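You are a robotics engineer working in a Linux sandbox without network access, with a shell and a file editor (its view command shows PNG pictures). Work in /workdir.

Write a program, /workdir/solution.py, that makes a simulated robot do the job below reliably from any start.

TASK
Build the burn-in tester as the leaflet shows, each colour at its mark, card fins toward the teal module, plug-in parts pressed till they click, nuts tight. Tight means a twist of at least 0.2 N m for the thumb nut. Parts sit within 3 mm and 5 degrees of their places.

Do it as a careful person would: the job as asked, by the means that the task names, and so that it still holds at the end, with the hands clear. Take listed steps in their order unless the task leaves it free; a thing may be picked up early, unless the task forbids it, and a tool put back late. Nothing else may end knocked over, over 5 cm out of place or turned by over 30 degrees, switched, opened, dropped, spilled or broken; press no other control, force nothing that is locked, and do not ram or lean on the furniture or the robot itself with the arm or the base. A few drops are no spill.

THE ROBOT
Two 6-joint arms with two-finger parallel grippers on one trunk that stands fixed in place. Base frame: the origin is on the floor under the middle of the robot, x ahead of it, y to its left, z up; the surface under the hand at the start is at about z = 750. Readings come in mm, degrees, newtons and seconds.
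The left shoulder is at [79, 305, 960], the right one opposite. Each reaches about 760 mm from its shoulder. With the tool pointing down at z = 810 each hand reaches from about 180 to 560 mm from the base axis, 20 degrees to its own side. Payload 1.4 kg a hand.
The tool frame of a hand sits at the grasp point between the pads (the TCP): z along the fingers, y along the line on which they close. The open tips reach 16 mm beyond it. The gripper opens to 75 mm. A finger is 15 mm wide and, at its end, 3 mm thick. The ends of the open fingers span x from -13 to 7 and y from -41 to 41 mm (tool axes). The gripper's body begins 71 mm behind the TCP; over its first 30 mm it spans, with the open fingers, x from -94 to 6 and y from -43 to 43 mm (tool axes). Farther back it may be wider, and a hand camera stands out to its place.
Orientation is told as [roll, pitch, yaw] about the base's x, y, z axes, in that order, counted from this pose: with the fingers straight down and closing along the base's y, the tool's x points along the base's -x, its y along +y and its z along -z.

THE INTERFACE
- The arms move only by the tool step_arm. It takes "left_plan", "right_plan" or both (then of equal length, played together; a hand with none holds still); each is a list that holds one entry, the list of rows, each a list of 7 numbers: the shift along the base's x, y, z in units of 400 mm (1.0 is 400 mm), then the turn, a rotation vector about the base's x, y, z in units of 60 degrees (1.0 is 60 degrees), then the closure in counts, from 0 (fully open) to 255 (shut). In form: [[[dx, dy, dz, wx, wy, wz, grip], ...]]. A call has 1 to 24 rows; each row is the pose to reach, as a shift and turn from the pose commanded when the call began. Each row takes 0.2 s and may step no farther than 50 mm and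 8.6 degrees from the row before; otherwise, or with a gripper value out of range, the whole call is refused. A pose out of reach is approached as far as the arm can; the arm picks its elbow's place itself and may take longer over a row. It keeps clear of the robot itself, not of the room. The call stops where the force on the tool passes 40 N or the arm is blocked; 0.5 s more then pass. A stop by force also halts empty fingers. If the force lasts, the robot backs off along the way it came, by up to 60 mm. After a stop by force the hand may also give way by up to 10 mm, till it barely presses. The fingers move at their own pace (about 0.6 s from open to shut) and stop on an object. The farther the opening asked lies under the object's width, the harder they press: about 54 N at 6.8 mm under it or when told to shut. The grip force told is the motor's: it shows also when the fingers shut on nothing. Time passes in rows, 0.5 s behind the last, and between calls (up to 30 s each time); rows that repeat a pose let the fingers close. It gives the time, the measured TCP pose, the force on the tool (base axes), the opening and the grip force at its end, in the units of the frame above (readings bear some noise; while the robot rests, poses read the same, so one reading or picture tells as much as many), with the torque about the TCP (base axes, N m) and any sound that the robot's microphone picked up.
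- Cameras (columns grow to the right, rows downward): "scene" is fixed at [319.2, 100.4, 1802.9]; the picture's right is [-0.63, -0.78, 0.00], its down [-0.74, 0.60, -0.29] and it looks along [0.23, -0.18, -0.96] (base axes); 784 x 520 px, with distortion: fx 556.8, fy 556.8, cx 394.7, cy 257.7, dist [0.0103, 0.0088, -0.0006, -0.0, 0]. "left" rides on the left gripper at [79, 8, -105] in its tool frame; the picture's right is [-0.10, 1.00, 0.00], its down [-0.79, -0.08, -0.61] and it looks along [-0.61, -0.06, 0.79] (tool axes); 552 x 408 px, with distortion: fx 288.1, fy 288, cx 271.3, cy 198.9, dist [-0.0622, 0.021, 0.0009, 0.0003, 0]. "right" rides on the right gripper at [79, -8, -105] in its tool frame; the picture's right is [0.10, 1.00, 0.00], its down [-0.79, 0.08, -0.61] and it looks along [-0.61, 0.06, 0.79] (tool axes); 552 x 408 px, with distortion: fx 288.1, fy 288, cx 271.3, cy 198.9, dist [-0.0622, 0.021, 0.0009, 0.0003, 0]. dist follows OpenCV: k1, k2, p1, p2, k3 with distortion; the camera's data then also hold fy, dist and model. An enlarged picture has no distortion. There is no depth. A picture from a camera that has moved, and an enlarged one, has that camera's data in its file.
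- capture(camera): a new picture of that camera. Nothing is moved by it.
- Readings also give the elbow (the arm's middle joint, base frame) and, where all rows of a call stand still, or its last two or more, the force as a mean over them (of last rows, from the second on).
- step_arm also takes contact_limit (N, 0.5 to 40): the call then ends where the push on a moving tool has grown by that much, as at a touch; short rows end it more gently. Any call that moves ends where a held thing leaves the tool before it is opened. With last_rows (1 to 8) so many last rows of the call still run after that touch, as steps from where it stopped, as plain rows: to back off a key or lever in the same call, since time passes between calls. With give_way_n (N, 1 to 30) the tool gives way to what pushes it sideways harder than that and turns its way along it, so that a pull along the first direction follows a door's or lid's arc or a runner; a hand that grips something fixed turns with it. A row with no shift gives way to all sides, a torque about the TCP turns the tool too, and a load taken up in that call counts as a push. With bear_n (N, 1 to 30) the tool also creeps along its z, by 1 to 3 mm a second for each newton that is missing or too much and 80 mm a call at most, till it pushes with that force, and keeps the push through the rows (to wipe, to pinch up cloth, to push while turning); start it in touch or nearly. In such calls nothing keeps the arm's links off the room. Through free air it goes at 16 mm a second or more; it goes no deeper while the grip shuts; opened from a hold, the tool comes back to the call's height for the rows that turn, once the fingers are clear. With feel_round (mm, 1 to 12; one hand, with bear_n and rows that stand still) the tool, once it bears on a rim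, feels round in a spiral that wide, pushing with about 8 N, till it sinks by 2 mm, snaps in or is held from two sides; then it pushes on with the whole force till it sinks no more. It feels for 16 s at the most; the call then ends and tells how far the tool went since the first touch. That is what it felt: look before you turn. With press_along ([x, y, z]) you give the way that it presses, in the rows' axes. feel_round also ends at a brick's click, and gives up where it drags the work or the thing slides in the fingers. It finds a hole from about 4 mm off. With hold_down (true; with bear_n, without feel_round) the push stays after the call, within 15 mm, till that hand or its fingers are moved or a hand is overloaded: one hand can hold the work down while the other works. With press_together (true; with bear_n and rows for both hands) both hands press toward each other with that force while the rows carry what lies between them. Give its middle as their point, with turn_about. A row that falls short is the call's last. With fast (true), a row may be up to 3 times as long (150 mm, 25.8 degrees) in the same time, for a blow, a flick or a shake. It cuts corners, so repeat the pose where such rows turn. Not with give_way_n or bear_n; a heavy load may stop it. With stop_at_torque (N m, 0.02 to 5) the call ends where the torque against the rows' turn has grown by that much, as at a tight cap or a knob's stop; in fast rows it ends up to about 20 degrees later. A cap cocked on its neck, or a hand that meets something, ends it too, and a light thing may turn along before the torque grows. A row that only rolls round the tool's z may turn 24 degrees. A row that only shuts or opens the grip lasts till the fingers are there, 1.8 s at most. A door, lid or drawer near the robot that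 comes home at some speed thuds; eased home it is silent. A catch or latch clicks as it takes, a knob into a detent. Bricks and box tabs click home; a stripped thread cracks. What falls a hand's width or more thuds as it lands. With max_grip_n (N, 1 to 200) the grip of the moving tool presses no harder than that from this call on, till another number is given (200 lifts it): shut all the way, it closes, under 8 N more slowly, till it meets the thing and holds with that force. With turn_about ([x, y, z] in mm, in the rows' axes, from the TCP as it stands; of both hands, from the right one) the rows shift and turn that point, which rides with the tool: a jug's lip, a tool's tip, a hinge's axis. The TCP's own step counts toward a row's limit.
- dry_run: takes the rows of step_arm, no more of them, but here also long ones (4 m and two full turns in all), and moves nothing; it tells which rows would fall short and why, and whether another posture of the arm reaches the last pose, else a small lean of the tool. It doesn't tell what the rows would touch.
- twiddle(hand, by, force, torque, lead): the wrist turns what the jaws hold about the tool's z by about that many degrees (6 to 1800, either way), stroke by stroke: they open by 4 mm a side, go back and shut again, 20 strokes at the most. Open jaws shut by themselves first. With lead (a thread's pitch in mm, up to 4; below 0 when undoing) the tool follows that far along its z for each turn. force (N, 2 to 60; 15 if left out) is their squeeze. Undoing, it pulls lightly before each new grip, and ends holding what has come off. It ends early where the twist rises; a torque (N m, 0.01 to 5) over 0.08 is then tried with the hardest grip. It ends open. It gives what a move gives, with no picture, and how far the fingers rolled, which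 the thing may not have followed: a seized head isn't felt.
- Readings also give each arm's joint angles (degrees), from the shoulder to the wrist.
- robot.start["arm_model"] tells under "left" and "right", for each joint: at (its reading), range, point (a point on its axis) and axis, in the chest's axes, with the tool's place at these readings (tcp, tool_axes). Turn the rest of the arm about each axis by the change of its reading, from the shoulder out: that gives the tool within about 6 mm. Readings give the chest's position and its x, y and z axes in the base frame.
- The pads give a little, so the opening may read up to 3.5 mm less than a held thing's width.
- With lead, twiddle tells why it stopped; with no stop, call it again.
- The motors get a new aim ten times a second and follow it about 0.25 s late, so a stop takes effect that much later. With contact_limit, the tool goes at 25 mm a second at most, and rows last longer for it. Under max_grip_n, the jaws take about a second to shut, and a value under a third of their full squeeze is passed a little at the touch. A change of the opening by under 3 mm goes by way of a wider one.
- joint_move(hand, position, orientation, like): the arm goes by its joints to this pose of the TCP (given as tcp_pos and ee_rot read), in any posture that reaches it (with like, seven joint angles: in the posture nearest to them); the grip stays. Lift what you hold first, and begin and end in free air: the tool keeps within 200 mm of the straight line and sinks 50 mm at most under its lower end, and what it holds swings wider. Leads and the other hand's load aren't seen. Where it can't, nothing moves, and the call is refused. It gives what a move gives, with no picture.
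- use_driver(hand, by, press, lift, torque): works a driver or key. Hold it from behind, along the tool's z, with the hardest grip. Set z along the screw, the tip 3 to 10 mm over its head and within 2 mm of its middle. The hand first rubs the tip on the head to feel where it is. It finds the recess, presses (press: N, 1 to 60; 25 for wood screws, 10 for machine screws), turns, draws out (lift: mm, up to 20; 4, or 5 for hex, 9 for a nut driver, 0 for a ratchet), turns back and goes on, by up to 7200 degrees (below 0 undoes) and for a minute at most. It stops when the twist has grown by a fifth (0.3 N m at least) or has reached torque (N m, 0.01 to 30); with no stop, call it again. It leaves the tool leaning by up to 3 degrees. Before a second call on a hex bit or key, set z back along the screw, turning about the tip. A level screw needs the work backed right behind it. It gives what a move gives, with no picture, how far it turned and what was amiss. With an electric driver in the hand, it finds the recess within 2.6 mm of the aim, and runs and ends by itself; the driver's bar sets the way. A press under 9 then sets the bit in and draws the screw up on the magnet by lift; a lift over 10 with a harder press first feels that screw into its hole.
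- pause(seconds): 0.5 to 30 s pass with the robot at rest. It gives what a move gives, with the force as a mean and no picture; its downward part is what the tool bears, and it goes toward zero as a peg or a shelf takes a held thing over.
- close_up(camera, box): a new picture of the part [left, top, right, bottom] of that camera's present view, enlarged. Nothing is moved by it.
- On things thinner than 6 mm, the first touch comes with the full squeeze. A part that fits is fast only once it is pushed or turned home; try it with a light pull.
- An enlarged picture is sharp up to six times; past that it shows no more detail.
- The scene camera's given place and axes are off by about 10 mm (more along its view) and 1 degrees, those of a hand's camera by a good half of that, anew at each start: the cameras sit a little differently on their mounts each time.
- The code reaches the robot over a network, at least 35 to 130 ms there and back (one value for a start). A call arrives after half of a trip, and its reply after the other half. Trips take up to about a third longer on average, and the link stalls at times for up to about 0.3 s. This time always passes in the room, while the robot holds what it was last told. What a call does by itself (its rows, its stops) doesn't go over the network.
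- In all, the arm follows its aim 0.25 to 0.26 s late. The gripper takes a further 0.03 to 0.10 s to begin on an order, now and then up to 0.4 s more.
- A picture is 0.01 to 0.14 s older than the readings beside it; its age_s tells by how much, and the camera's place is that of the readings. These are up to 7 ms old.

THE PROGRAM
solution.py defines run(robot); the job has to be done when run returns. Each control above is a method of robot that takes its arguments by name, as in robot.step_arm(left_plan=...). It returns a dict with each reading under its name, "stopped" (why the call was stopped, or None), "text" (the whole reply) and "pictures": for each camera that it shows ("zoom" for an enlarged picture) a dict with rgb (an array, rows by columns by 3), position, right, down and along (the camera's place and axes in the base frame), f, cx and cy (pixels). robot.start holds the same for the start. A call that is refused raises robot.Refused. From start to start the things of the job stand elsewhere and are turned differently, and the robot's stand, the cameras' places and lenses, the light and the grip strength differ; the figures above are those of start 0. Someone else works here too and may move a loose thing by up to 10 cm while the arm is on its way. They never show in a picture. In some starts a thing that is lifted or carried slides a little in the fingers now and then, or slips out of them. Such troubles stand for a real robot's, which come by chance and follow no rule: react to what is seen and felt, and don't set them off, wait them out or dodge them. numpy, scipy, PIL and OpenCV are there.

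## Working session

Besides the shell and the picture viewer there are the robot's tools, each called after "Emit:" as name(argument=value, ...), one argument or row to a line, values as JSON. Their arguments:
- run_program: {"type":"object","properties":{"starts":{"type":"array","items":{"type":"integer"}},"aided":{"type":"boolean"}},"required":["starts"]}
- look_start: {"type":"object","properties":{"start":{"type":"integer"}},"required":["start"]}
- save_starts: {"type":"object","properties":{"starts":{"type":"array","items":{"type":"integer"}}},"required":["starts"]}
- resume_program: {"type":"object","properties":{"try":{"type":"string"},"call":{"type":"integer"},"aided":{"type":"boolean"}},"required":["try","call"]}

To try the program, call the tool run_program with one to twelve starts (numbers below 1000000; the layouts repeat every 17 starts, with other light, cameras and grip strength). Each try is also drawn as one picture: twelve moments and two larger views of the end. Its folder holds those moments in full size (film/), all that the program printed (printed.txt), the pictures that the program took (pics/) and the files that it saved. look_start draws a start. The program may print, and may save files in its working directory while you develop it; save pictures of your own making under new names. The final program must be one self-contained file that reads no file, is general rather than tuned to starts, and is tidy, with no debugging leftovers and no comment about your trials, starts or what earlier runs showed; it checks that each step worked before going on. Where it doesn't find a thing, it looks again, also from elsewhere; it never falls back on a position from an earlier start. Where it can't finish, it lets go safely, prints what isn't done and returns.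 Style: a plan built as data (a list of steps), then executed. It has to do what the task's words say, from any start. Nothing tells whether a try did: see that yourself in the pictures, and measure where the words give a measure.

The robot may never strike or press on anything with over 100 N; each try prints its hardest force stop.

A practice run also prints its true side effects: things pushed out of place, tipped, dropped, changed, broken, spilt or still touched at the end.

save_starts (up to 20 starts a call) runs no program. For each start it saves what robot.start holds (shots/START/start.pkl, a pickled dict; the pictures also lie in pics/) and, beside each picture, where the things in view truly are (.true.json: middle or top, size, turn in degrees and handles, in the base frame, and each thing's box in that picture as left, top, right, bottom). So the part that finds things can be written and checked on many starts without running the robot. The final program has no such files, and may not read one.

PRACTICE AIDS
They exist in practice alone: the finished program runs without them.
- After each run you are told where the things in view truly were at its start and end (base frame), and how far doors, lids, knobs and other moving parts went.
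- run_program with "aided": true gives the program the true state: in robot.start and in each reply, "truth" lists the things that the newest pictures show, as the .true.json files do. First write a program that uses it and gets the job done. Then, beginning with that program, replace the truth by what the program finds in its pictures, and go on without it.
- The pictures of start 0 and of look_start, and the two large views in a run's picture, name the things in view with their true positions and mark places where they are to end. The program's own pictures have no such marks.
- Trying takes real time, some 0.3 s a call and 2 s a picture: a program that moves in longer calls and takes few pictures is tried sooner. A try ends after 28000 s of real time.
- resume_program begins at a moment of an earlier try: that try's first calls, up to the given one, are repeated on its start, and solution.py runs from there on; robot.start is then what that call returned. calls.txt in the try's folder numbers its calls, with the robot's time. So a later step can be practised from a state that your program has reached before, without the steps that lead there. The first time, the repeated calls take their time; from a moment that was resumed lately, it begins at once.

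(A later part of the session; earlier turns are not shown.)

```bash
cd /workdir; cat src/c_models.py src/d_kin.py src/e_hand.py
```

```text
# ---------------------------------------------------------------- the kit

PCB, POST_TOP, STUD_TOP = 13.6, 79.6, 99.0
ROW = 26.0 * np.arange(2, -3, -1)
POSTS = ((12.0, 79.0), (12.0, -79.0))
CARD_PAINTS = ('red', 'yellow', 'green', 'white', 'orange')
FUSE_PAINTS = ('purple', 'orange', 'orange', 'purple', 'orange')
MODULE_PAINTS = ('grey', 'teal')


def chassis_shape(cards=CARD_PAINTS, fuses=FUSE_PAINTS, modules=MODULE_PAINTS):
    """Origin on the table under the middle, x toward the fan sockets; the marks run from +y to -y."""
    film = (PCB, PCB + 0.05)
    solids = [block('steel', 0, 0, 177, 258, (4, 13)), block('pcb', 0, 0, 172.6, 252, (13, PCB))]
    solids += [box('navy', x, (-64, 64), (PCB, 46.75)) for x in ((-24.7, -21.7), (46.3, 49.3))]
    for side, (x, y), mark in zip((1, -1), POSTS, modules):
        solids += [rod('gold', 2, (end, side * 122, 0), 2.5, film) for end in (-82, 82)]
        solids += frame('black', 58, side * 106, 19, 25, 1.8, (PCB, 19.3))
        solids += frame('black', -45, side * 106, 45, 25, 2, (PCB, 19.1))
        solids += frame('navy', 71, side * 36, 22.2, 66.8, 2.7, (PCB, 29.5))
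        solids += [rod('post', 2, (x, y, 0), 5.5, (PCB, POST_TOP)), rod('steel', 2, (x, y, 0), 2.8, (POST_TOP, STUD_TOP)),
                   block(mark, -74.5, side * 106, 6, 24, film)]
    for tooth in zip([*(ROW + 1.5), -64], [64, *(ROW - 1.5)]):
        solids += [box('navy', x, tooth, (PCB, 48.3)) for x in ((-21.7, -18), (42.3, 46.3))]
    for y, card, fuse in zip(ROW, cards, fuses):
        solids += frame('black', 12, y, 53.3, 6.5, 2.2, (PCB, 20.7)) + frame('black', -57.7, y, 8.2, 22.1, 2.6, (PCB, 21.2))
        solids += [rod(card, 0, (0, y, 34.5), 6, (-24.75, -24.7)), block(fuse, -65.5, y, 6, 16, film)]
    return Shape(solids)


def module_shape(paint):
    return Shape([block(paint, 0, 0, 52, 29.9, (5.5, 25.5)), block('black', 0, 0, 40, 20, (0, 5.5))], 1.5)


def relay_shape():
    return Shape([block('blue', 0, 0, 21, 27.9, (5.5, 33.5)), block('black', 0, 0, 14.2, 20.2, (0, 5.5))], 1.2)


def fan_shape():
    return Shape([block('black', 0, 0, 15, 60, (0, 60))], 1.5)


def card_shape(paint):
    """The fins stand out toward -y."""
    return Shape([block(paint, 0, 0, 47.6, 11.7, (52.7, 64)), block('card', 0, 0, 66, 1.6, (7.5, 53.3)),
                  block('card', 0, 0, 48, 1.6, (0, 7.5)), box('grey', (-13, 13), (-7, -0.8), (20, 43.4))], 1.5)


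def fuse_shape(paint):
    return Shape([block(paint, 0, 0, 5.1, 18.8, (7.2, 19))] + [block('steel', 0, y, 0.8, 5.2, (0, 7.2)) for y in (-4.7, 4.7)], 0.8)


def bar_shape():
    return Shape([block('steel', 0, 0, 22, 180, (0, 9))] + [rod('hole', 2, (0, y, 0), 3.4, (9, 9.05)) for _, y in POSTS], 1.5)


def nut_shape():
    return Shape([rod('brass', 2, (0, 0, 0), 12.8, (4, 14)), rod('brass', 2, (0, 0, 0), 7, (0, 4)),
                  rod('hole', 2, (0, 0, 0), 3.2, (14, 14.05))], 1.0)


def rack_shape():
    return Shape([block('black', 0, 0, 80, 170, (0, 4))]
                 + [s for k in range(-2, 3) for s in frame('black', 0, 32 * k, 73.4, 9, 3, (4, 20))])


def fan_tray_shape():
    return Shape([block('black', 0, 0, 44, 176, (0, 4))] + [s for y in (-48, 48) for s in frame('black', 0, y, 22, 67, 2.7, (4, 15))])


def fuse_strip_shape():
    return Shape([block('black', 0, 0, 30, 180, (0, 3.7))] + [block('black', 0, 36 * k, 8.6, 23, (3.7, 11.2)) for k in range(-2, 3)], 1.5)


def bar_rest_shape():
    return Shape([block('black', 0, 0, 36, 130, (0, 4))] + [block('black', 0, y, 28, 6, (4, 12)) for y in (-50, 50)])


class Thing:
    """A rigid thing and where it is believed to be."""

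    def __init__(self, name, shape, place):
        self.name, self.shape, self.pose, self.holder = name, shape, place, None

    @property
    def body(self):
        return self.shape, self.pose

    def corners(self, margin=0.0):
        return apply(self.pose, self.shape.middle + CUBE * ((self.shape.high - self.shape.low) / 2 + margin))

# ---------------------------------------------------------------- kinematics

JOINTS = [0, 1, 3, 4, 5, 6]


class Chain:
    """Forward and closed-form inverse kinematics of one arm."""

    def __init__(self, model, chest):
        self.at = np.array(model['at'])[JOINTS]
        self.range = np.array(model['range'])[JOINTS]
        self.points = np.array(model['point'])[JOINTS] + chest
        self.axes = np.array(model['axis'])[JOINTS]
        self.axes /= np.linalg.norm(self.axes, axis=1)[:, None]
        u, _, v = np.linalg.svd(np.array(model['tool_axes']).T)
        self.tool = pose(np.array(model['tcp']) + chest, u @ v)
        tool, points, axes = self.forward([0, 0, 90, 0, 90, 0])
        self.base, self.shoulder = points[0, :2], np.array([points[1, 0] - points[0, 0], points[1, 2]])
        self.upper = points[2, 2] - points[1, 2]
        forearm = (points[3] - points[2])[[0, 2]]
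        self.lower, self.kink = norm(forearm), np.degrees(np.arctan2(forearm[1], forearm[0]))
        self.wrist = points[4, 0] - points[3, 0]
        self.wrist_in_tool = apply(inv(tool), (points[4, 0], points[3, 1], points[3, 2]))
        self.signs = np.sign([axes[0, 2], axes[4, 2], axes[5, 0]])

    def forward(self, angles):
        """The tool's pose, and a point on and the direction of each joint's axis."""
        turn, shift = np.eye(3), np.zeros(3)
        points, axes = np.zeros((2, 6, 3))
        for i in range(6):
            points[i], axes[i] = turn @ self.points[i] + shift, turn @ self.axes[i]
            turn = turn @ rot(self.axes[i] * (angles[i] - self.at[i]))
            shift = points[i] - turn @ self.points[i]
        return pose(shift, turn) @ self.tool, points, axes

    def wrist_angles(self, tool):
        """Heading of the arm's plane, and the tool's pitch, swing and roll relative to it."""
        centre = apply(tool, self.wrist_in_tool)
        heading = np.degrees(np.arctan2(centre[1] - self.base[1], centre[0] - self.base[0]))
        local = rot(-Z * heading) @ tool[:3, :3]
        pitch = np.degrees(np.arctan2(-local[2, 2], local[0, 2]))
        swing = np.degrees(np.arcsin(np.clip(local[1, 2], -1, 1)))
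        rest = rot(-Z * swing) @ rot(-Y * pitch) @ local
        return heading, pitch, swing, np.degrees(np.arctan2(rest[2, 1], rest[1, 1]))

    def polar(self, tool):
        """Radius, bearing and height of the TCP about the shoulder, then the wrist's angles."""
        dx, dy = tool[:2, 3] - self.base
        return np.array([np.hypot(dx, dy), np.arctan2(dy, dx), tool[2, 3], *self.wrist_angles(tool)])

    def from_polar(self, values):
        radius, bearing, height, heading, pitch, swing, roll = values
        turn = rot(Z * heading) @ rot(Y * pitch) @ rot(Z * swing) @ rot(X * roll) @ rot(Y * 90)
        return pose((*(self.base + radius * np.array([np.cos(bearing), np.sin(bearing)])), height), turn)

    def margin(self, angles):
        return 4 * min((angles - self.range[:, 0]).min(), (self.range[:, 1] - angles).min())

    def inverse(self, tool):
        """Joint angles, and the room left (mm of stretch or of joint travel; negative: unreachable)."""
        centre = apply(tool, self.wrist_in_tool)
        heading, pitch, swing, roll = self.wrist_angles(tool)
        out = norm(centre[:2] - self.base) - self.shoulder[0] - self.wrist * np.cos(np.radians(pitch))
        up = centre[2] - self.shoulder[1] + self.wrist * np.sin(np.radians(pitch))
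        span = np.hypot(out, up)
        bend = np.arccos(np.clip((span ** 2 - self.upper ** 2 - self.lower ** 2) / (2 * self.upper * self.lower), -1, 1))
        lift = np.degrees(np.arctan2(out, up) - np.arctan2(self.lower * np.sin(bend), self.upper + self.lower * np.cos(bend)))
        elbow = np.degrees(bend) + self.kink
        angles = np.array([heading * self.signs[0], lift, elbow, pitch - lift - elbow + 90,
                           90 + swing * self.signs[1], roll * self.signs[2]])
        return angles, min(self.upper + self.lower - span, self.margin(angles))

    def jacobian(self, angles, point=None):
        """Twist of the tool (at point) for one degree of each joint."""
        tool, points, axes = self.forward(angles)
        point = tool[:3, 3] if point is None else point
        return np.r_[np.radians(np.cross(axes, point - points)).T, axes.T]



# ---------------------------------------------------------------- the gripper

OPEN = 75.0
PAD = np.array([0.0, 0.0, 8.0])
FINGER = np.array([(16, -4, 2.5), (3, -15.5, 5.2), (-8, -22.5, 7.3), (-45, -46, 22.7), (-72, -62, 34)])  # z, far x, thickness
FINGER_OUTLINE = (((6, 3.46, 13.5), (6, 7.08, -5.9), 24, 1), ((6, 8.08, -10.9), (6, 22.66, -45), 14, 1),
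                  ((6, 0.7, 15.8), (6, 1.5, 15.8), 6, 1), ((-4.74, 0, 15), (-15.5, 0, 2.77), 14, -1),
                  ((-17.5, 0, 0.27), (-32.8, 0, -25), 10, -1))


def finger_sections(gap, side, heights):
    """Corners of one finger's cross-sections, in the tool's frame."""
    far, thick = (np.interp(heights, FINGER[::-1, 0], FINGER[::-1, k]) for k in (1, 2))
    return np.array([[(x, side * (gap / 2 + y), z) for x in (a, 6) for y in (0, t)] for z, a, t in zip(heights, far, thick)])


def gripper_outlines(gap):
    """Convex pieces of the gripper that the hand camera sees."""
    pieces = [np.array([(x, y, z) for x in (-94, 7) for y in (-gap / 2 - 36, gap / 2 + 36) for z in (-62, -100)])]
    for side in (1, -1):
        sections = finger_sections(gap, side, FINGER[:, 0])
        pieces += [sections[k:k + 2].reshape(-1, 3) for k in range(len(sections) - 1)]
    return pieces


def gripper_points(gap, camera):
    """Points over the fingers, the body, the wrist and the hand camera, in the tool's frame."""
    points = []
    for side in (1, -1):
        for a, b, c, d in finger_sections(gap, side, np.r_[16:-10:-4, -14:-72:-7]):
            count = int((c[0] - a[0]) / 5) + 2
            points += [np.linspace(a, c, count), np.linspace(b, d, count), [(c + d) / 2]]
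    wide = max(43, gap / 2 + 34)
    points.append(np.mgrid[-94:6:11j, -wide:wide:13j, -71:-101:3j].reshape(3, -1).T)
    ring = 38 * np.array([(np.cos(a), np.sin(a), 0) for a in np.arange(16) * np.pi / 8])
    points += [ring + (-44, 0, z) for z in (-120, -150, -180, -210, -250)]
    lens = camera[:3, 3] - 10 * camera[:3, 2]
    points += [apply(camera, np.mgrid[-13:13:4j, -13:13:4j, -24:2:4j].reshape(3, -1).T), np.linspace(lens, (-10, 0, -125), 12)]
    return np.concatenate(points)


def clearance(points, bodies):
    """The least distance from the points to the table and the bodies; negative inside them."""
    least = points[:, 2].min() - TABLE
    for shape, place in bodies:
        local = apply(inv(place), points)
        near = local[np.all((local > shape.low - 25) & (local < shape.high + 25), axis=1)][:, None]
        if len(near):
            outside = np.maximum(shape.lo - near, near - shape.hi)
            least = min(least, (np.linalg.norm(np.maximum(outside, 0), axis=2) + np.minimum(outside.max(2), 0)).min())
    return float(least)


class FingerEdges(Edges):
    """The dark fingers' outline against what lies behind them."""

    def __init__(self, view, place):
        points, ways = [], []
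        for side in (1, -1):
            for a, b, count, sense in FINGER_OUTLINE[:5 if view.gap > 60 else 3]:
                a, b = (np.add(p, (0, view.gap / 2, 0)) * (1, side, 1) for p in (a, b))
                points.append(np.linspace(a, b, count))
                ways.append(np.tile((b - a) / norm(b - a) * side * sense, (count, 1)))
        points, ways = np.concatenate(points), np.concatenate(ways)
        keep = view.sees(view.project(apply(place, points)), 6)
        self.view, self.points, self.ways, self.count = view, points[keep], ways[keep], int(keep.sum())
        self.painted, self.step = np.ones(self.count, bool), np.full((self.count, 3), 100.0)

    def learn_colours(self, place):
        """The fingers are darker than nearly everything, so the nominal step stays."""


class Fingers:
    @staticmethod
    def edges(view, place, others):
        return FingerEdges(view, place)
```

```bash
cd /workdir; cat src/f_arm.py src/g_cell.py
```

```text
# ---------------------------------------------------------------- one arm

BASE, OFFSETS, MOUNT, SLACK = slice(0, 6), slice(6, 12), slice(12, 18), slice(18, 24)
SAFE_HEIGHT = TABLE + 122
STRIDE = 38.0
FRICTION = np.array([0.17, 0.35, 0.27, 0.25, 0.28, 0.22])  # degrees by which a moving joint trails its command
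STIFFNESS = np.array([1400, 1400, 1400, 180, 180, 180])  # N mm per degree
ERROR_SPREAD = np.r_[3, 3, 4, 0.2, 0.2, 0.2, 1, 2, 3, 4, 4, 4, 2, 2, 2, 0.8, 0.8, 0.8, 0.8, 0.8, 0.8, 0.15, 0.15, 0.15]


class Trouble(Exception):
    """A step did not work out."""


class Arm:
    """One arm and its camera. Its pose is that of the real fingers: the reading plus the estimated errors."""

    def __init__(self, robot, side):
        self.robot, self.side = robot, side
        self.chain = Chain(robot.start['arm_model'][side], np.array([0, 0, 960.0]))
        self.errors = np.zeros(len(ERROR_SPREAD))
        self.travelled, self.clicks = 0.0, 0
        self.reading = None
        self.take(robot.start)
        self.command, (self.aimed, self.lead, self.bias) = self.reading, np.zeros((3, 6))
        self.opening, self.held, self.in_hand = self.gap, None, None
        self.lens = View(robot.start['pictures'][side])
        self.given_camera = inv(self.reading) @ self.lens.pose
        self.camera = self.given_camera

    def take(self, reply):
        turn = Rotation.from_euler('xyz', reply[self.side + '_ee_rot'], degrees=True).as_matrix()
        before, self.reading = self.reading, pose(reply[self.side + '_tcp_pos'], turn @ DOWN)
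        if before is not None:
            self.travelled += norm(between(before, self.reading) * (1, 1, 1, 3, 3, 3))
        self.gap = reply[self.side + '_finger_gap']
        self.force = np.array(reply[self.side + '_contact_force'])
        self.text = reply.get('text', '')
        self.clicks += 'snap' in self.text

    def _base(self):
        return nudged(pose((*self.chain.base, 960)), self.errors[BASE]) @ pose((*-self.chain.base, -960))

    def _bent(self, tool, offsets):
        angles = self.chain.inverse(tool)[0]
        return self.chain.forward(angles + offsets)[0] @ inv(self.chain.forward(angles)[0]) @ tool

    def real(self, reading):
        tool = self._base() @ self._bent(reading, self.errors[OFFSETS]) @ nudged(np.eye(4), self.errors[MOUNT])
        return nudged(tool, self.errors[SLACK])

    def nominal(self, tool):
        """The pose that a faultless arm would have at the joint angles of this real pose."""
        return inv(self._base()) @ nudged(tool, -self.errors[SLACK]) @ inv(nudged(np.eye(4), self.errors[MOUNT]))

    def reading_for(self, tool):
        return self._bent(self.nominal(tool), -self.errors[OFFSETS])

    @property
    def pose(self):
        return self.real(self.reading)

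    def room(self, tool):
        tool = self.nominal(tool)
        angles, room = self.chain.inverse(tool)
        return min(room, self.chain.margin(angles - self.errors[OFFSETS]))

    def sensitivity(self, point):
        """How the hand's pose, taken about a point, changes with each of the errors."""
        tool, angles = self.pose, self.chain.inverse(self.reading)[0] + self.errors[OFFSETS]
        return np.hstack([lever(pose((*self.chain.base, 960)), point), self.chain.jacobian(angles, point),
                          lever(tool, point), lever(pose(tool[:3, 3]), point)])

    def commands(self, path, stride):
        """Poses to command that lead through the path in spite of the joints' friction."""
        last, commands = self.reading, []
        self.aimed = self.chain.inverse(last)[0]
        for goal in map(self.reading_for, path):
            twist = between(last, goal)
            count = max(1, int(np.ceil(max(norm(twist[:3]) / stride, norm(twist[3:]) / 7))))
            for row in (nudged(last, twist * (k + 1) / count) for k in range(count)):
                angles = self.chain.inverse(row)[0]
                self.lead, self.aimed = np.clip(self.lead + 2 * (angles - self.aimed), -FRICTION, FRICTION), angles
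                commands.append(self._bent(row, self.lead + self.bias))
            last = goal
        return commands

    def learn_bias(self):
        """Takes the miss of a move through free air into later commands."""
        miss = self.aimed - self.chain.inverse(self.reading)[0]
        if np.abs(miss).max() < 2:
            self.bias = np.clip(self.bias + 0.6 * miss, -1.2, 1.2)

    def encode(self, commands):
        closure = float(np.clip(255 * (1 - self.opening / OPEN), 0, 255))
        return [[[*map(float, between(self.command, c) / (400, 400, 400, 60, 60, 60)), closure] for c in commands]]

    def move(self, *path, stride=STRIDE, free=True, **options):
        """Follows the path in straight lines; false if the call was cut short."""
        return move_together({self: path}, stride, free, **options)

    def push(self, force, goal=None, rows=3):
        """Commands the pose at which the soft joints bear on the pads with that force."""
        reading = self.reading if goal is None else self.reading_for(goal)
        levers = self.chain.jacobian(self.chain.inverse(reading)[0], apply(reading, PAD))[:3]
        twist = between(self.command, self._bent(reading, self.bias + self.lead + np.degrees(levers.T @ force) / STIFFNESS))
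        return play({self: [nudged(self.command, twist * (k + 1) / rows) for k in range(rows)]})

    def relax(self):
        """Takes the strain off the hand where it is."""
        self.lead = np.zeros(6)
        self.push(np.zeros(3))

    def grip(self, opening, **options):
        self.opening = opening
        return play({self: [self.command]}, **options)

    def sweep(self, start, goal):
        """Poses from start to goal that swing round the shoulder with evenly turning wrist joints."""
        ends = np.array([self.chain.polar(p) for p in (start, goal)])
        change, twist = ends[1] - ends[0], between(start, goal)
        count = 1 + int(max(norm(twist[:3]) / 33, norm(twist[3:]) / 6, np.abs(change[3:]).max() / 7))
        return [self.chain.from_polar(ends[0] + change * (k + 1) / count) for k in range(count)]

    def eased(self, tool, room=10):
        """The pose tipped, or else drawn in, as little as it takes to lie well within reach."""
        outward = np.r_[tool[:2, 3] - self.chain.base, 0] / norm(tool[:2, 3] - self.chain.base)
        for draw in range(0, 200, 15):
            for tip in sorted(range(-30, 31, 2), key=abs):
                eased = nudged(tool, np.r_[-draw * outward, tip * np.cross(outward, Z)])
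                if self.room(eased) >= room:
                    return eased
        return tool

    def raised(self, tool):
        """The pose lifted till the hand and what it holds clear everything on the bench."""
        points = gripper_points(max(self.opening, self.gap), self.camera)
        if self.held:
            points = np.r_[points, apply(self.in_hand, self.held.shape.corners)]
        eased = tool
        for _ in range(3):
            lift = SAFE_HEIGHT - apply(eased, points)[:, 2].min()
            tool = shifted(tool, Z * max(0.0, lift))
            eased = self.eased(tool)
        return eased

    def travel(self, goal):
        """Up, across and down to the goal."""
        start, end = self.raised(self.pose), self.raised(goal)
        if not self.move(start, *map(self.raised, self.sweep(start, end)), end, goal):
            raise Trouble(f'the {self.side} arm was stopped on its way')

    def settle(self, goal, way, within=0.8, tries=3):
        """Arrives at the goal in short steps along the way, and again from there if it misses."""
        for _ in range(tries):
            self.move(shifted(goal, -way), shifted(goal, -way / 2), stride=10)
            self.move(goal)
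            if norm(between(self.pose, goal)[:3]) < within:
                break
        return norm(between(self.pose, goal)[:3])

    def look(self, points=None, zoom=3.0):
        """A picture from the hand camera, enlarged round the points, with the gripper blanked out."""
        if points is None:
            picture = self.robot.capture(camera=self.side)['pictures'][self.side]
        else:
            self.lens.pose = self.pose @ self.camera
            picture = enlarge(self.robot, self.side, self.lens, points, zoom)
        view = View(picture)
        self.reading = view.pose @ inv(self.given_camera)
        view.pose, view.gap = self.camera, self.gap
        for piece in gripper_outlines(self.gap):
            cv2.fillConvexPoly(view.blind, cv2.convexHull(np.rint(view.project(piece)).astype(np.int32)), 1)
        view.blind = cv2.dilate(view.blind, np.ones((2 * int(2 + view.f / 300) + 1,) * 2, np.uint8))
        view.pose = self.pose @ self.camera
        return view

    def find_fingers(self):
        """Measures where the camera sits by the fingers' outline at two openings; true if it matched."""
        views, self.camera = [], self.given_camera
        for opening in (40.0, OPEN):
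            self.grip(opening)
            view = self.look(apply(self.pose, [(6, y, z) for y in (-62, 62) for z in (-25, 30)]))
            view.pose, view.blind = self.given_camera, view.blind * 0
            views.insert(0, view)
        fits = [fit_shape(views[::turn], Fingers, np.eye(4), scatter((10, 10, 10, 0.4, 0.3, 0.4)), (), 60, (12, 8, 5, 3, 2),
                          pose(depth * self.given_camera[:3, 2])) for turn in (1, -1) for depth in (0, -10, 10, -20, 20)]
        best = max(fits, key=lambda fit: fit.share)
        self.camera = inv(best.pose) @ self.given_camera
        log(self.side, 'fingers', best.share, between(np.eye(4), best.pose))
        return best.share > 0.7


def play(commands, **options):
    """Sends each arm's commands, all arms together; false if a call was cut short."""
    rows = {arm: [] for arm in commands}
    for arm, poses in commands.items():
        for last, goal in zip([arm.command, *poses], poses):
            twist = between(last, goal)
            count = 1 + int(max(norm(twist[:3]) / 48, norm(twist[3:]) / 8.3))
            rows[arm] += [nudged(last, twist * (k + 1) / count) for k in range(count)]
    count = max(map(len, rows.values()))
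    for first in range(0, count, 24):
        parts = {arm: (r + r[-1:] * (count - len(r)))[first:first + 24] for arm, r in rows.items()}
        reply = next(iter(rows)).robot.step_arm(**{arm.side + '_plan': arm.encode(p) for arm, p in parts.items()}, **options)
        short = bool(reply['stopped']) or 'out of reach' in reply['text']
        for arm, part in parts.items():
            arm.take(reply)
            arm.command = arm.reading if short else part[-1]
        if short:
            return False
    return True


def move_together(paths, stride=STRIDE, free=True, **options):
    """Leads each arm through its path; free says that nothing is touched on the way."""
    arrived = play({arm: arm.commands(path, stride) for arm, path in paths.items()}, **options)
    for arm in paths if arrived and free else ():
        arm.learn_bias()
    return arrived


def enlarge(robot, camera, whole, points, zoom):
    """A close-up of the camera's whole view that holds the points, enlarged by zoom at the most."""
    size, pixels = whole.size, whole.project(points)
    low, high = np.clip(pixels.min(0), 0, size), np.clip(pixels.max(0), 0, size)
    half = size * np.clip(((high - low) / size).max(), 1 / zoom, 1) / 2
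    middle = np.clip((low + high) / 2, half, size - half)
    return robot.close_up(camera=camera, box=[int(v) for v in (*(middle - half), *(middle + half))])['pictures']['zoom']


# ---------------------------------------------------------------- the two arms, the cameras and the chassis

PARKED = {'left': pose((200, 400, 960), aim(10, 0)), 'right': pose((200, -360, 960), aim(-10, 0))}


class Cell:
    """Keeps the arms' errors and the chassis' place in one Kalman filter, fed by the hand cameras."""

    def __init__(self, robot):
        self.robot = robot
        self.arms = {side: Arm(robot, side) for side in ('left', 'right')}
        self.chassis = Thing('chassis', chassis_shape(), None)
        self.holders, self.parts = make_kit()
        self.things = [self.chassis, *self.holders, *self.parts]
        self.covariance = np.diag(np.r_[ERROR_SPREAD, ERROR_SPREAD, 15, 15, 1.5] ** 2)
        self.scene = View(robot.start['pictures']['scene'])
        self.given_scene = self.scene.pose

    def place_chassis(self, place):
        self.chassis.pose = place
        for part in self.parts:
            if part.seat is not None:
                part.pose = place @ part.seat

    def bodies(self, *left_out):
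        return [t.body for t in self.things if t.pose is not None and t not in left_out]

    def overview(self, points=None, zoom=6.0):
        """A picture from the scene camera, enlarged round the points."""
        view = View(self.robot.capture(camera='scene')['pictures']['scene'] if points is None
                    else enlarge(self.robot, 'scene', self.scene, points, zoom))
        view.pose = self.scene.pose @ inv(self.given_scene) @ view.pose
        return view

    def loosen_chassis(self, shift, turn):
        self.covariance[-3:, -3:] += np.diag(np.square([shift, shift, turn]))

    def sight_chassis(self, arm, view, others):
        """Fits the chassis in a hand picture and updates the filter; the view's pose follows."""
        own = np.arange(24) + 24 * (arm.side == 'right')
        kept = np.ones(len(self.covariance))
        kept[own[SLACK]] = np.exp(-arm.travelled / 120) * (0.8 if arm.travelled > 1 else 1)
        self.covariance *= np.outer(kept, kept)
        self.covariance[own[SLACK], own[SLACK]] += (1 - kept[own[SLACK]] ** 2) * ERROR_SPREAD[SLACK] ** 2
        arm.errors[SLACK] *= kept[own[SLACK]]
        arm.travelled, view.pose = 0.0, arm.pose @ arm.camera

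        place = self.chassis.pose
        model = np.zeros((6, len(kept)))
        model[:, own], model[[0, 1, 5], [-3, -2, -1]] = -arm.sensitivity(place[:3, 3]), 1
        for slid in (0.0, 8.0):
            covariance = self.covariance + np.diag(np.r_[np.zeros(48), slid, slid, slid / 4] ** 2)
            expected = model @ covariance @ model.T
            fit = search_shape([view], self.chassis.shape, place, expected, others, good=0.7, tries=8)
            if fit.share < 0.55 or fit.count < 80:
                log(arm.side, 'chassis FAILED', fit.share, fit.count, between(place, fit.pose))
                continue
            noise = np.linalg.inv(fit.information + 1e-4 * np.eye(6)) + np.diag(np.square([0.15] * 3 + [0.06] * 3))
            surprise = between(place, fit.pose) @ np.linalg.solve(expected + noise, between(place, fit.pose))
            log(arm.side, 'chassis', fit.share, fit.count, between(place, fit.pose), surprise)
            if surprise < (80 if slid else 30):
                break
        else:
            return False
        self.covariance = covariance
        seen = inv(view.pose) @ fit.pose
        start, change = (np.r_[self.arms['left'].errors, self.arms['right'].errors, place[:2, 3], yaw_of(place)],
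                         np.zeros(len(kept)))
        for _ in range(3):
            model[:, own] = -arm.sensitivity(self.chassis.pose[:3, 3])
            gain = self.covariance @ model.T @ np.linalg.inv(model @ self.covariance @ model.T + noise)
            change = gain @ (between(self.chassis.pose, view.pose @ seen) + model @ change)
            state = start + change
            self.arms['left'].errors, self.arms['right'].errors = state[:24], state[24:48]
            self.place_chassis(flat(*state[48:]))
            view.pose = arm.pose @ arm.camera
        self.covariance -= gain @ model @ self.covariance
        self.covariance = (self.covariance + self.covariance.T) / 2
        return True
```

```bash
cd /workdir; cat src/h_parts.py src/i_plan.py src/j_survey.py
```

```text
# ---------------------------------------------------------------- the parts and their seats

class Part(Thing):
    """A part to be fitted.

    grips: (yaw of the closing line from the part's y, height of the pads' middle, width, spare opening, cost)
    entry: how far above its seat the part first meets the chassis
    turns: the turns about its upright axis under which it is the same
    """

    def __init__(self, name, kind, shape, grips, entry, turns=(0,), holder=None):
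        super().__init__(name, shape, None)
        self.kind, self.grips, self.entry, self.turns, self.holder = kind, grips, entry, turns, holder
        self.paint = PAINTS[shape.paint[0]]
        self.seat = None


def make_kit():
    """The holders and the parts."""
    rack, tray = Thing('card rack', rack_shape(), None), Thing('fan tray', fan_tray_shape(), None)
    strip, rest = Thing('fuse strip', fuse_strip_shape(), None), Thing('bar rest', bar_rest_shape(), None)
    parts = [Part(paint + ' module', 'module', module_shape(paint), [(0, 16, 30, 16, 0), (90, 16, 52, 14, 12)], 5.5)
             for paint in MODULE_PAINTS]
    for _ in range(2):
        parts += [Part('relay', 'relay', relay_shape(), [(0, 22, 28, 16, 0), (90, 22, 21, 16, 0)], 5.5),
                  Part('fan', 'fan', fan_shape(), [(0, 50, 60, 13, 0), (90, 50, 15, 16, 0)], 16, holder=tray),
                  Part('thumb nut', 'nut', nut_shape(), [(0, 12, 26, 14, 0)], 10.4, range(0, 180, 15))]
    parts += [Part(paint + ' card', 'card', card_shape(paint), [(0, 58, 11.7, 12, 0), (90, 62.5, 47.6, 12, 40)], 27.2, holder=rack)
              for paint in CARD_PAINTS]
    parts += [Part(paint + ' fuse', 'fuse', fuse_shape(paint), [(90, 19.5, 5.1, 12, 0), (0, 19.5, 18.8, 10, 25)], 7.5, holder=strip)
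              for paint in FUSE_PAINTS]
    parts.append(Part('retaining bar', 'bar', bar_shape(), [(90, 8, 22, 16, 0)], 19.4, holder=rest))
    return [rack, tray, strip, rest], parts


def seats_for(cards, fuses, modules):
    """Kind, colour and pose in the chassis' frame of every seat, in the leaflet's order."""
    seats = [('module', paint, (-45, y, PCB)) for paint, y in zip(modules, (106, -106))]
    seats += [('relay', 'blue', (58, y, PCB)) for y in (106, -106)] + [('fan', 'black', (71, y, PCB)) for y in (-36, 36)]
    seats += [('card', paint, (12, y, PCB)) for paint, y in zip(cards, ROW)][::-1]
    seats += [('fuse', paint, (-57.7, y, PCB + 0.4)) for paint, y in zip(fuses, ROW)]
    seats += [('bar', 'steel', (12, 0, POST_TOP))] + [('nut', 'brass', (*post, POST_TOP + 9)) for post in POSTS]
    return [(kind, paint, pose(place)) for kind, paint, place in seats]


# ---------------------------------------------------------------- choosing grasps

STANDOFF = 55.0
TILTS = (0, 6, 12, 18, 24, 30, 35, 40, 44, 48, 51, 54)


class Grasp:
    """A pose of the tool in the part's frame."""

    def __init__(self, arm, grip, turn, tilt, cant=0.0):
        yaw, height, self.width, spare, self.cost = grip
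        axes = rot(Z * (yaw + turn)) @ rot(X * cant) @ aim(0, tilt)
        self.arm, self.tilt, self.cant = arm, tilt, cant
        self.opening = min(OPEN, self.width + spare + abs(cant) / 4)
        self.pose = pose(Z * height - axes @ PAD, axes)
        self.cost += 0.5 * abs(tilt - 12) + abs(cant)


def grasps_of(part, arms, tilts=TILTS, cants=(0,)):
    return [Grasp(arm, grip, turn + flip, tilt, cant) for arm in arms for grip in part.grips for turn in part.turns
            for flip in (0, 180) for tilt in tilts for cant in cants]


def reach_cost(arm, tool, lift):
    """How hard it is for the arm to get to the tool's pose and away from it; infinite if it can't."""
    room = arm.room(tool)
    if min(room, arm.room(shifted(tool, Z * lift)), arm.room(tool @ pose(-Z * STANDOFF))) < 7:
        return np.inf
    return max(0.0, 35 - room) ** 2 / 25


def crowding_cost(arm, tool, opening, bodies, least=0.3):
    """How near the gripper comes to other things there and on its way there; infinite if it hits them."""
    points = gripper_points(opening, arm.camera)
    tips = points[:, 2] > -12
    near = clearance(apply(tool, points[tips]), bodies)
    far = min(clearance(apply(tool, points[~tips]), bodies) if near > least else 0,
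              clearance(apply(tool @ pose(-Z * STANDOFF), points), bodies) if near > least else 0)
    return np.inf if near <= least or far < 2 else 3 * max(0.0, 2.5 - near) + 2 * max(0.0, 10 - far)


def best_grasp(grasps, stations, bodies):
    """The cheapest grasp that works at every station: (pose of the part, lift, spare opening or None)."""
    ranked = []
    for grasp in grasps:
        cost = grasp.cost
        for place, lift, _ in stations:
            cost += reach_cost(grasp.arm, place @ grasp.pose, lift) if cost < np.inf else 0
        if cost < np.inf:
            ranked.append((cost, grasp))
    best, lowest = None, np.inf
    for cost, grasp in sorted(ranked, key=lambda pair: pair[0]):
        if cost >= lowest:
            break
        for place, _, spare in stations:
            opening = grasp.opening if spare is None else grasp.width + spare
            cost += crowding_cost(grasp.arm, place @ grasp.pose, opening, bodies) if cost < lowest else 0
        if cost < lowest:
            best, lowest = grasp, cost
    return best, lowest


# ---------------------------------------------------------------- finding things on the table

BENCH = np.array([(250, -585), (830, 375)])
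LOOKS = {'pcb': 'pcb', 'black': 'dark', 'card': 'dark', 'teal': 'teal', 'grey': 'grey', 'steel': 'grey',
         'blue': 'blue', 'brass': 'brass', 'purple': 'purple', 'red': 'red'}


def colour_maps(view):
    """For each way that a thing can look, how much each pixel of the view looks that way."""
    hue, saturation, value = np.moveaxis(cv2.cvtColor(view.smooth / 255, cv2.COLOR_RGB2HSV), 2, 0)

    def ramp(values, zero, one):
        return np.clip((values - zero) / (one - zero), 0, 1)

    def near(wanted, width):
        return ramp(np.abs(wrap(hue - wanted)), 1.5 * width, width)

    wooden = (near(42, 18) > 0.5) & (saturation > 0.1) & (value > 0.35)
    tint, light = (np.median(channel[wooden]) if wooden.any() else 1.0 for channel in (saturation, value))
    vivid, bright = ramp(saturation, 0.28, 0.45) * ramp(value, 0.1, 0.2), value / light
    maps = {'pcb': near(140, 22) * vivid, 'teal': near(180, 13) * vivid, 'blue': near(225, 14) * ramp(saturation, 0.4, 0.55),
            'purple': near(276, 24) * ramp(saturation, 0.15, 0.35) * ramp(bright, 0.3, 0.45),
            'red': near(355, 12) * ramp(saturation, 0.2, 0.35) * ramp(bright, 0.4, 0.6),
            'dark': ramp(bright, 0.6, 0.45) * ramp(saturation * bright, 0.22, 0.14),
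            'grey': np.maximum(near(215, 50), ramp(saturation, 0.12, 0.06)) * ramp(saturation, 0.38, 0.28) * ramp(bright, 0.35, 0.5),
            'brass': near(42, 12) * ramp(saturation, tint + 0.1, tint + 0.2) * ramp(bright, 1.0, 0.85)}
    maps['wood'] = near(42, 18) * ramp(saturation, 0.04, 0.1) * ramp(bright, 0.45, 0.65) * (1 - maps['brass'])
    return {name: m.astype(np.float32) for name, m in maps.items()}


def paint_over(view, bodies, corner, size):
    """Which paint (1 + its index) covers each pixel of a window of the view."""
    canvas, solids = np.zeros(size[::-1], np.uint8), []
    ring = np.array([(np.cos(a), np.sin(a), z) for a in np.arange(12) * np.pi / 6 for z in (-1, 1)])
    for shape, place in bodies:
        for lo, hi, axis, paint in zip(shape.lo, shape.hi, shape.axis, shape.paint):
            points = apply(place, (lo + hi) / 2 + (ring if axis == 2 else CUBE) * (hi - lo) / 2)
            solids.append((points[:, 2].max(), paint, points))
    for _, paint, points in sorted(solids, key=lambda solid: solid[0]):
        outline = cv2.convexHull(np.rint(8 * (view.project(points) - corner)).astype(np.int32))
        cv2.fillConvexPoly(canvas, outline, int(paint) + 1, shift=3)
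    return canvas


def match_colours(view, maps, bodies, place, slack):
    """Slides the bodies (given in the frame of place) by up to slack mm to where the colours suit them best."""
    placed = [(shape, place @ offset) for shape, offset in bodies]
    pixels = view.project(np.concatenate([apply(p, shape.corners) for shape, p in placed]))
    scale = view.f / norm(place[:3, 3] - view.pose[:3, 3])
    rim, slack = int(6 * scale) + 1, int(slack * scale) + 1
    corner = pixels.min(0).astype(int) - rim
    size = np.minimum(pixels.max(0).astype(int) + rim + 1 - corner, 2 * view.size)
    canvas = paint_over(view, placed, corner, size)
    halo = cv2.dilate(canvas, np.ones((2 * rim - 1,) * 2, np.uint8)) > 0
    halo &= canvas == 0
    weights = {'wood': 0.4 * halo / max(halo.sum(), 1)}
    for index in np.unique(canvas[canvas > 0]):
        look = LOOKS.get(PAINTS[index - 1])
        if look:
            weights[look] = weights.get(look, 0) + (canvas == index)
    total = sum(np.sqrt(w.sum()) for look, w in weights.items() if look != 'wood') + 1e-6
    score = 0
    for look, weight in weights.items():
        if look != 'wood':
            weight = np.sqrt(weight.sum()) / total * (weight / weight.sum() - 0.5 * halo / max(halo.sum(), 1))
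        window = cv2.warpAffine(maps[look], np.c_[np.eye(2), slack - corner], tuple(map(int, size + 2 * slack)))
        score = score + cv2.matchTemplate(window, weight.astype(np.float32), cv2.TM_CCORR)
    _, best, _, spot = cv2.minMaxLoc(score)
    middle = apply(placed[0][1], placed[0][0].middle)
    return best / 1.4, shifted(place, view.on_plane(view.project(middle) + spot - slack, middle[2])[0] - middle)


def seeds(view, image, width, height, count):
    """Places on the bench where an area of that width shows most in the image."""
    scale = view.f / (view.pose[2, 3] - TABLE)
    image, found = cv2.GaussianBlur(image, (0, 0), max(0.8, width * scale / 3)), []
    for _ in range(4 * count):
        _, peak, _, spot = cv2.minMaxLoc(image)
        if peak < 0.04 or len(found) == count:
            break
        cv2.circle(image, spot, int(max(width, 25) * scale), 0, -1)
        place = view.on_plane(np.array(spot, float), TABLE + height)[0, :2]
        if np.all((place > BENCH[0]) & (place < BENCH[1])):
            found.append(place)
    return found


class Group:
    """Things that are looked for together: a loose part, or a holder with what stands in it."""

    def __init__(self, lead, members, look, width, height, slack):
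        self.lead, self.members = lead, members
        self.look, self.width, self.height, self.slack = look, width, height, slack

    def bodies(self):
        return [(self.lead.shape, np.eye(4))] + [(part.shape, offset) for part, offset in self.members]

    def place(self, place):
        self.lead.pose = place
        for part, offset in self.members:
            part.pose = place @ offset

    def search(self, view, maps, count=4):
        """The best colour match over the bench."""
        yaws = (0,) if self.look == 'brass' else range(-84, 90, 12)
        return max((match_colours(view, maps, self.bodies(), flat(*spot, yaw), self.slack)
                    for spot in seeds(view, maps[self.look], self.width, self.height, count) for yaw in yaws),
                   key=lambda match: match[0], default=(0, None))

    def erase(self, view, maps):
        covered = paint_over(view, [(shape, self.lead.pose @ p) for shape, p in self.bodies()], (0, 0), view.size)
        covered = cv2.dilate(covered, np.ones((3, 3), np.uint8)) > 0
        for look, image in maps.items():
            image[covered] = 0.7 * (look == 'wood')
```

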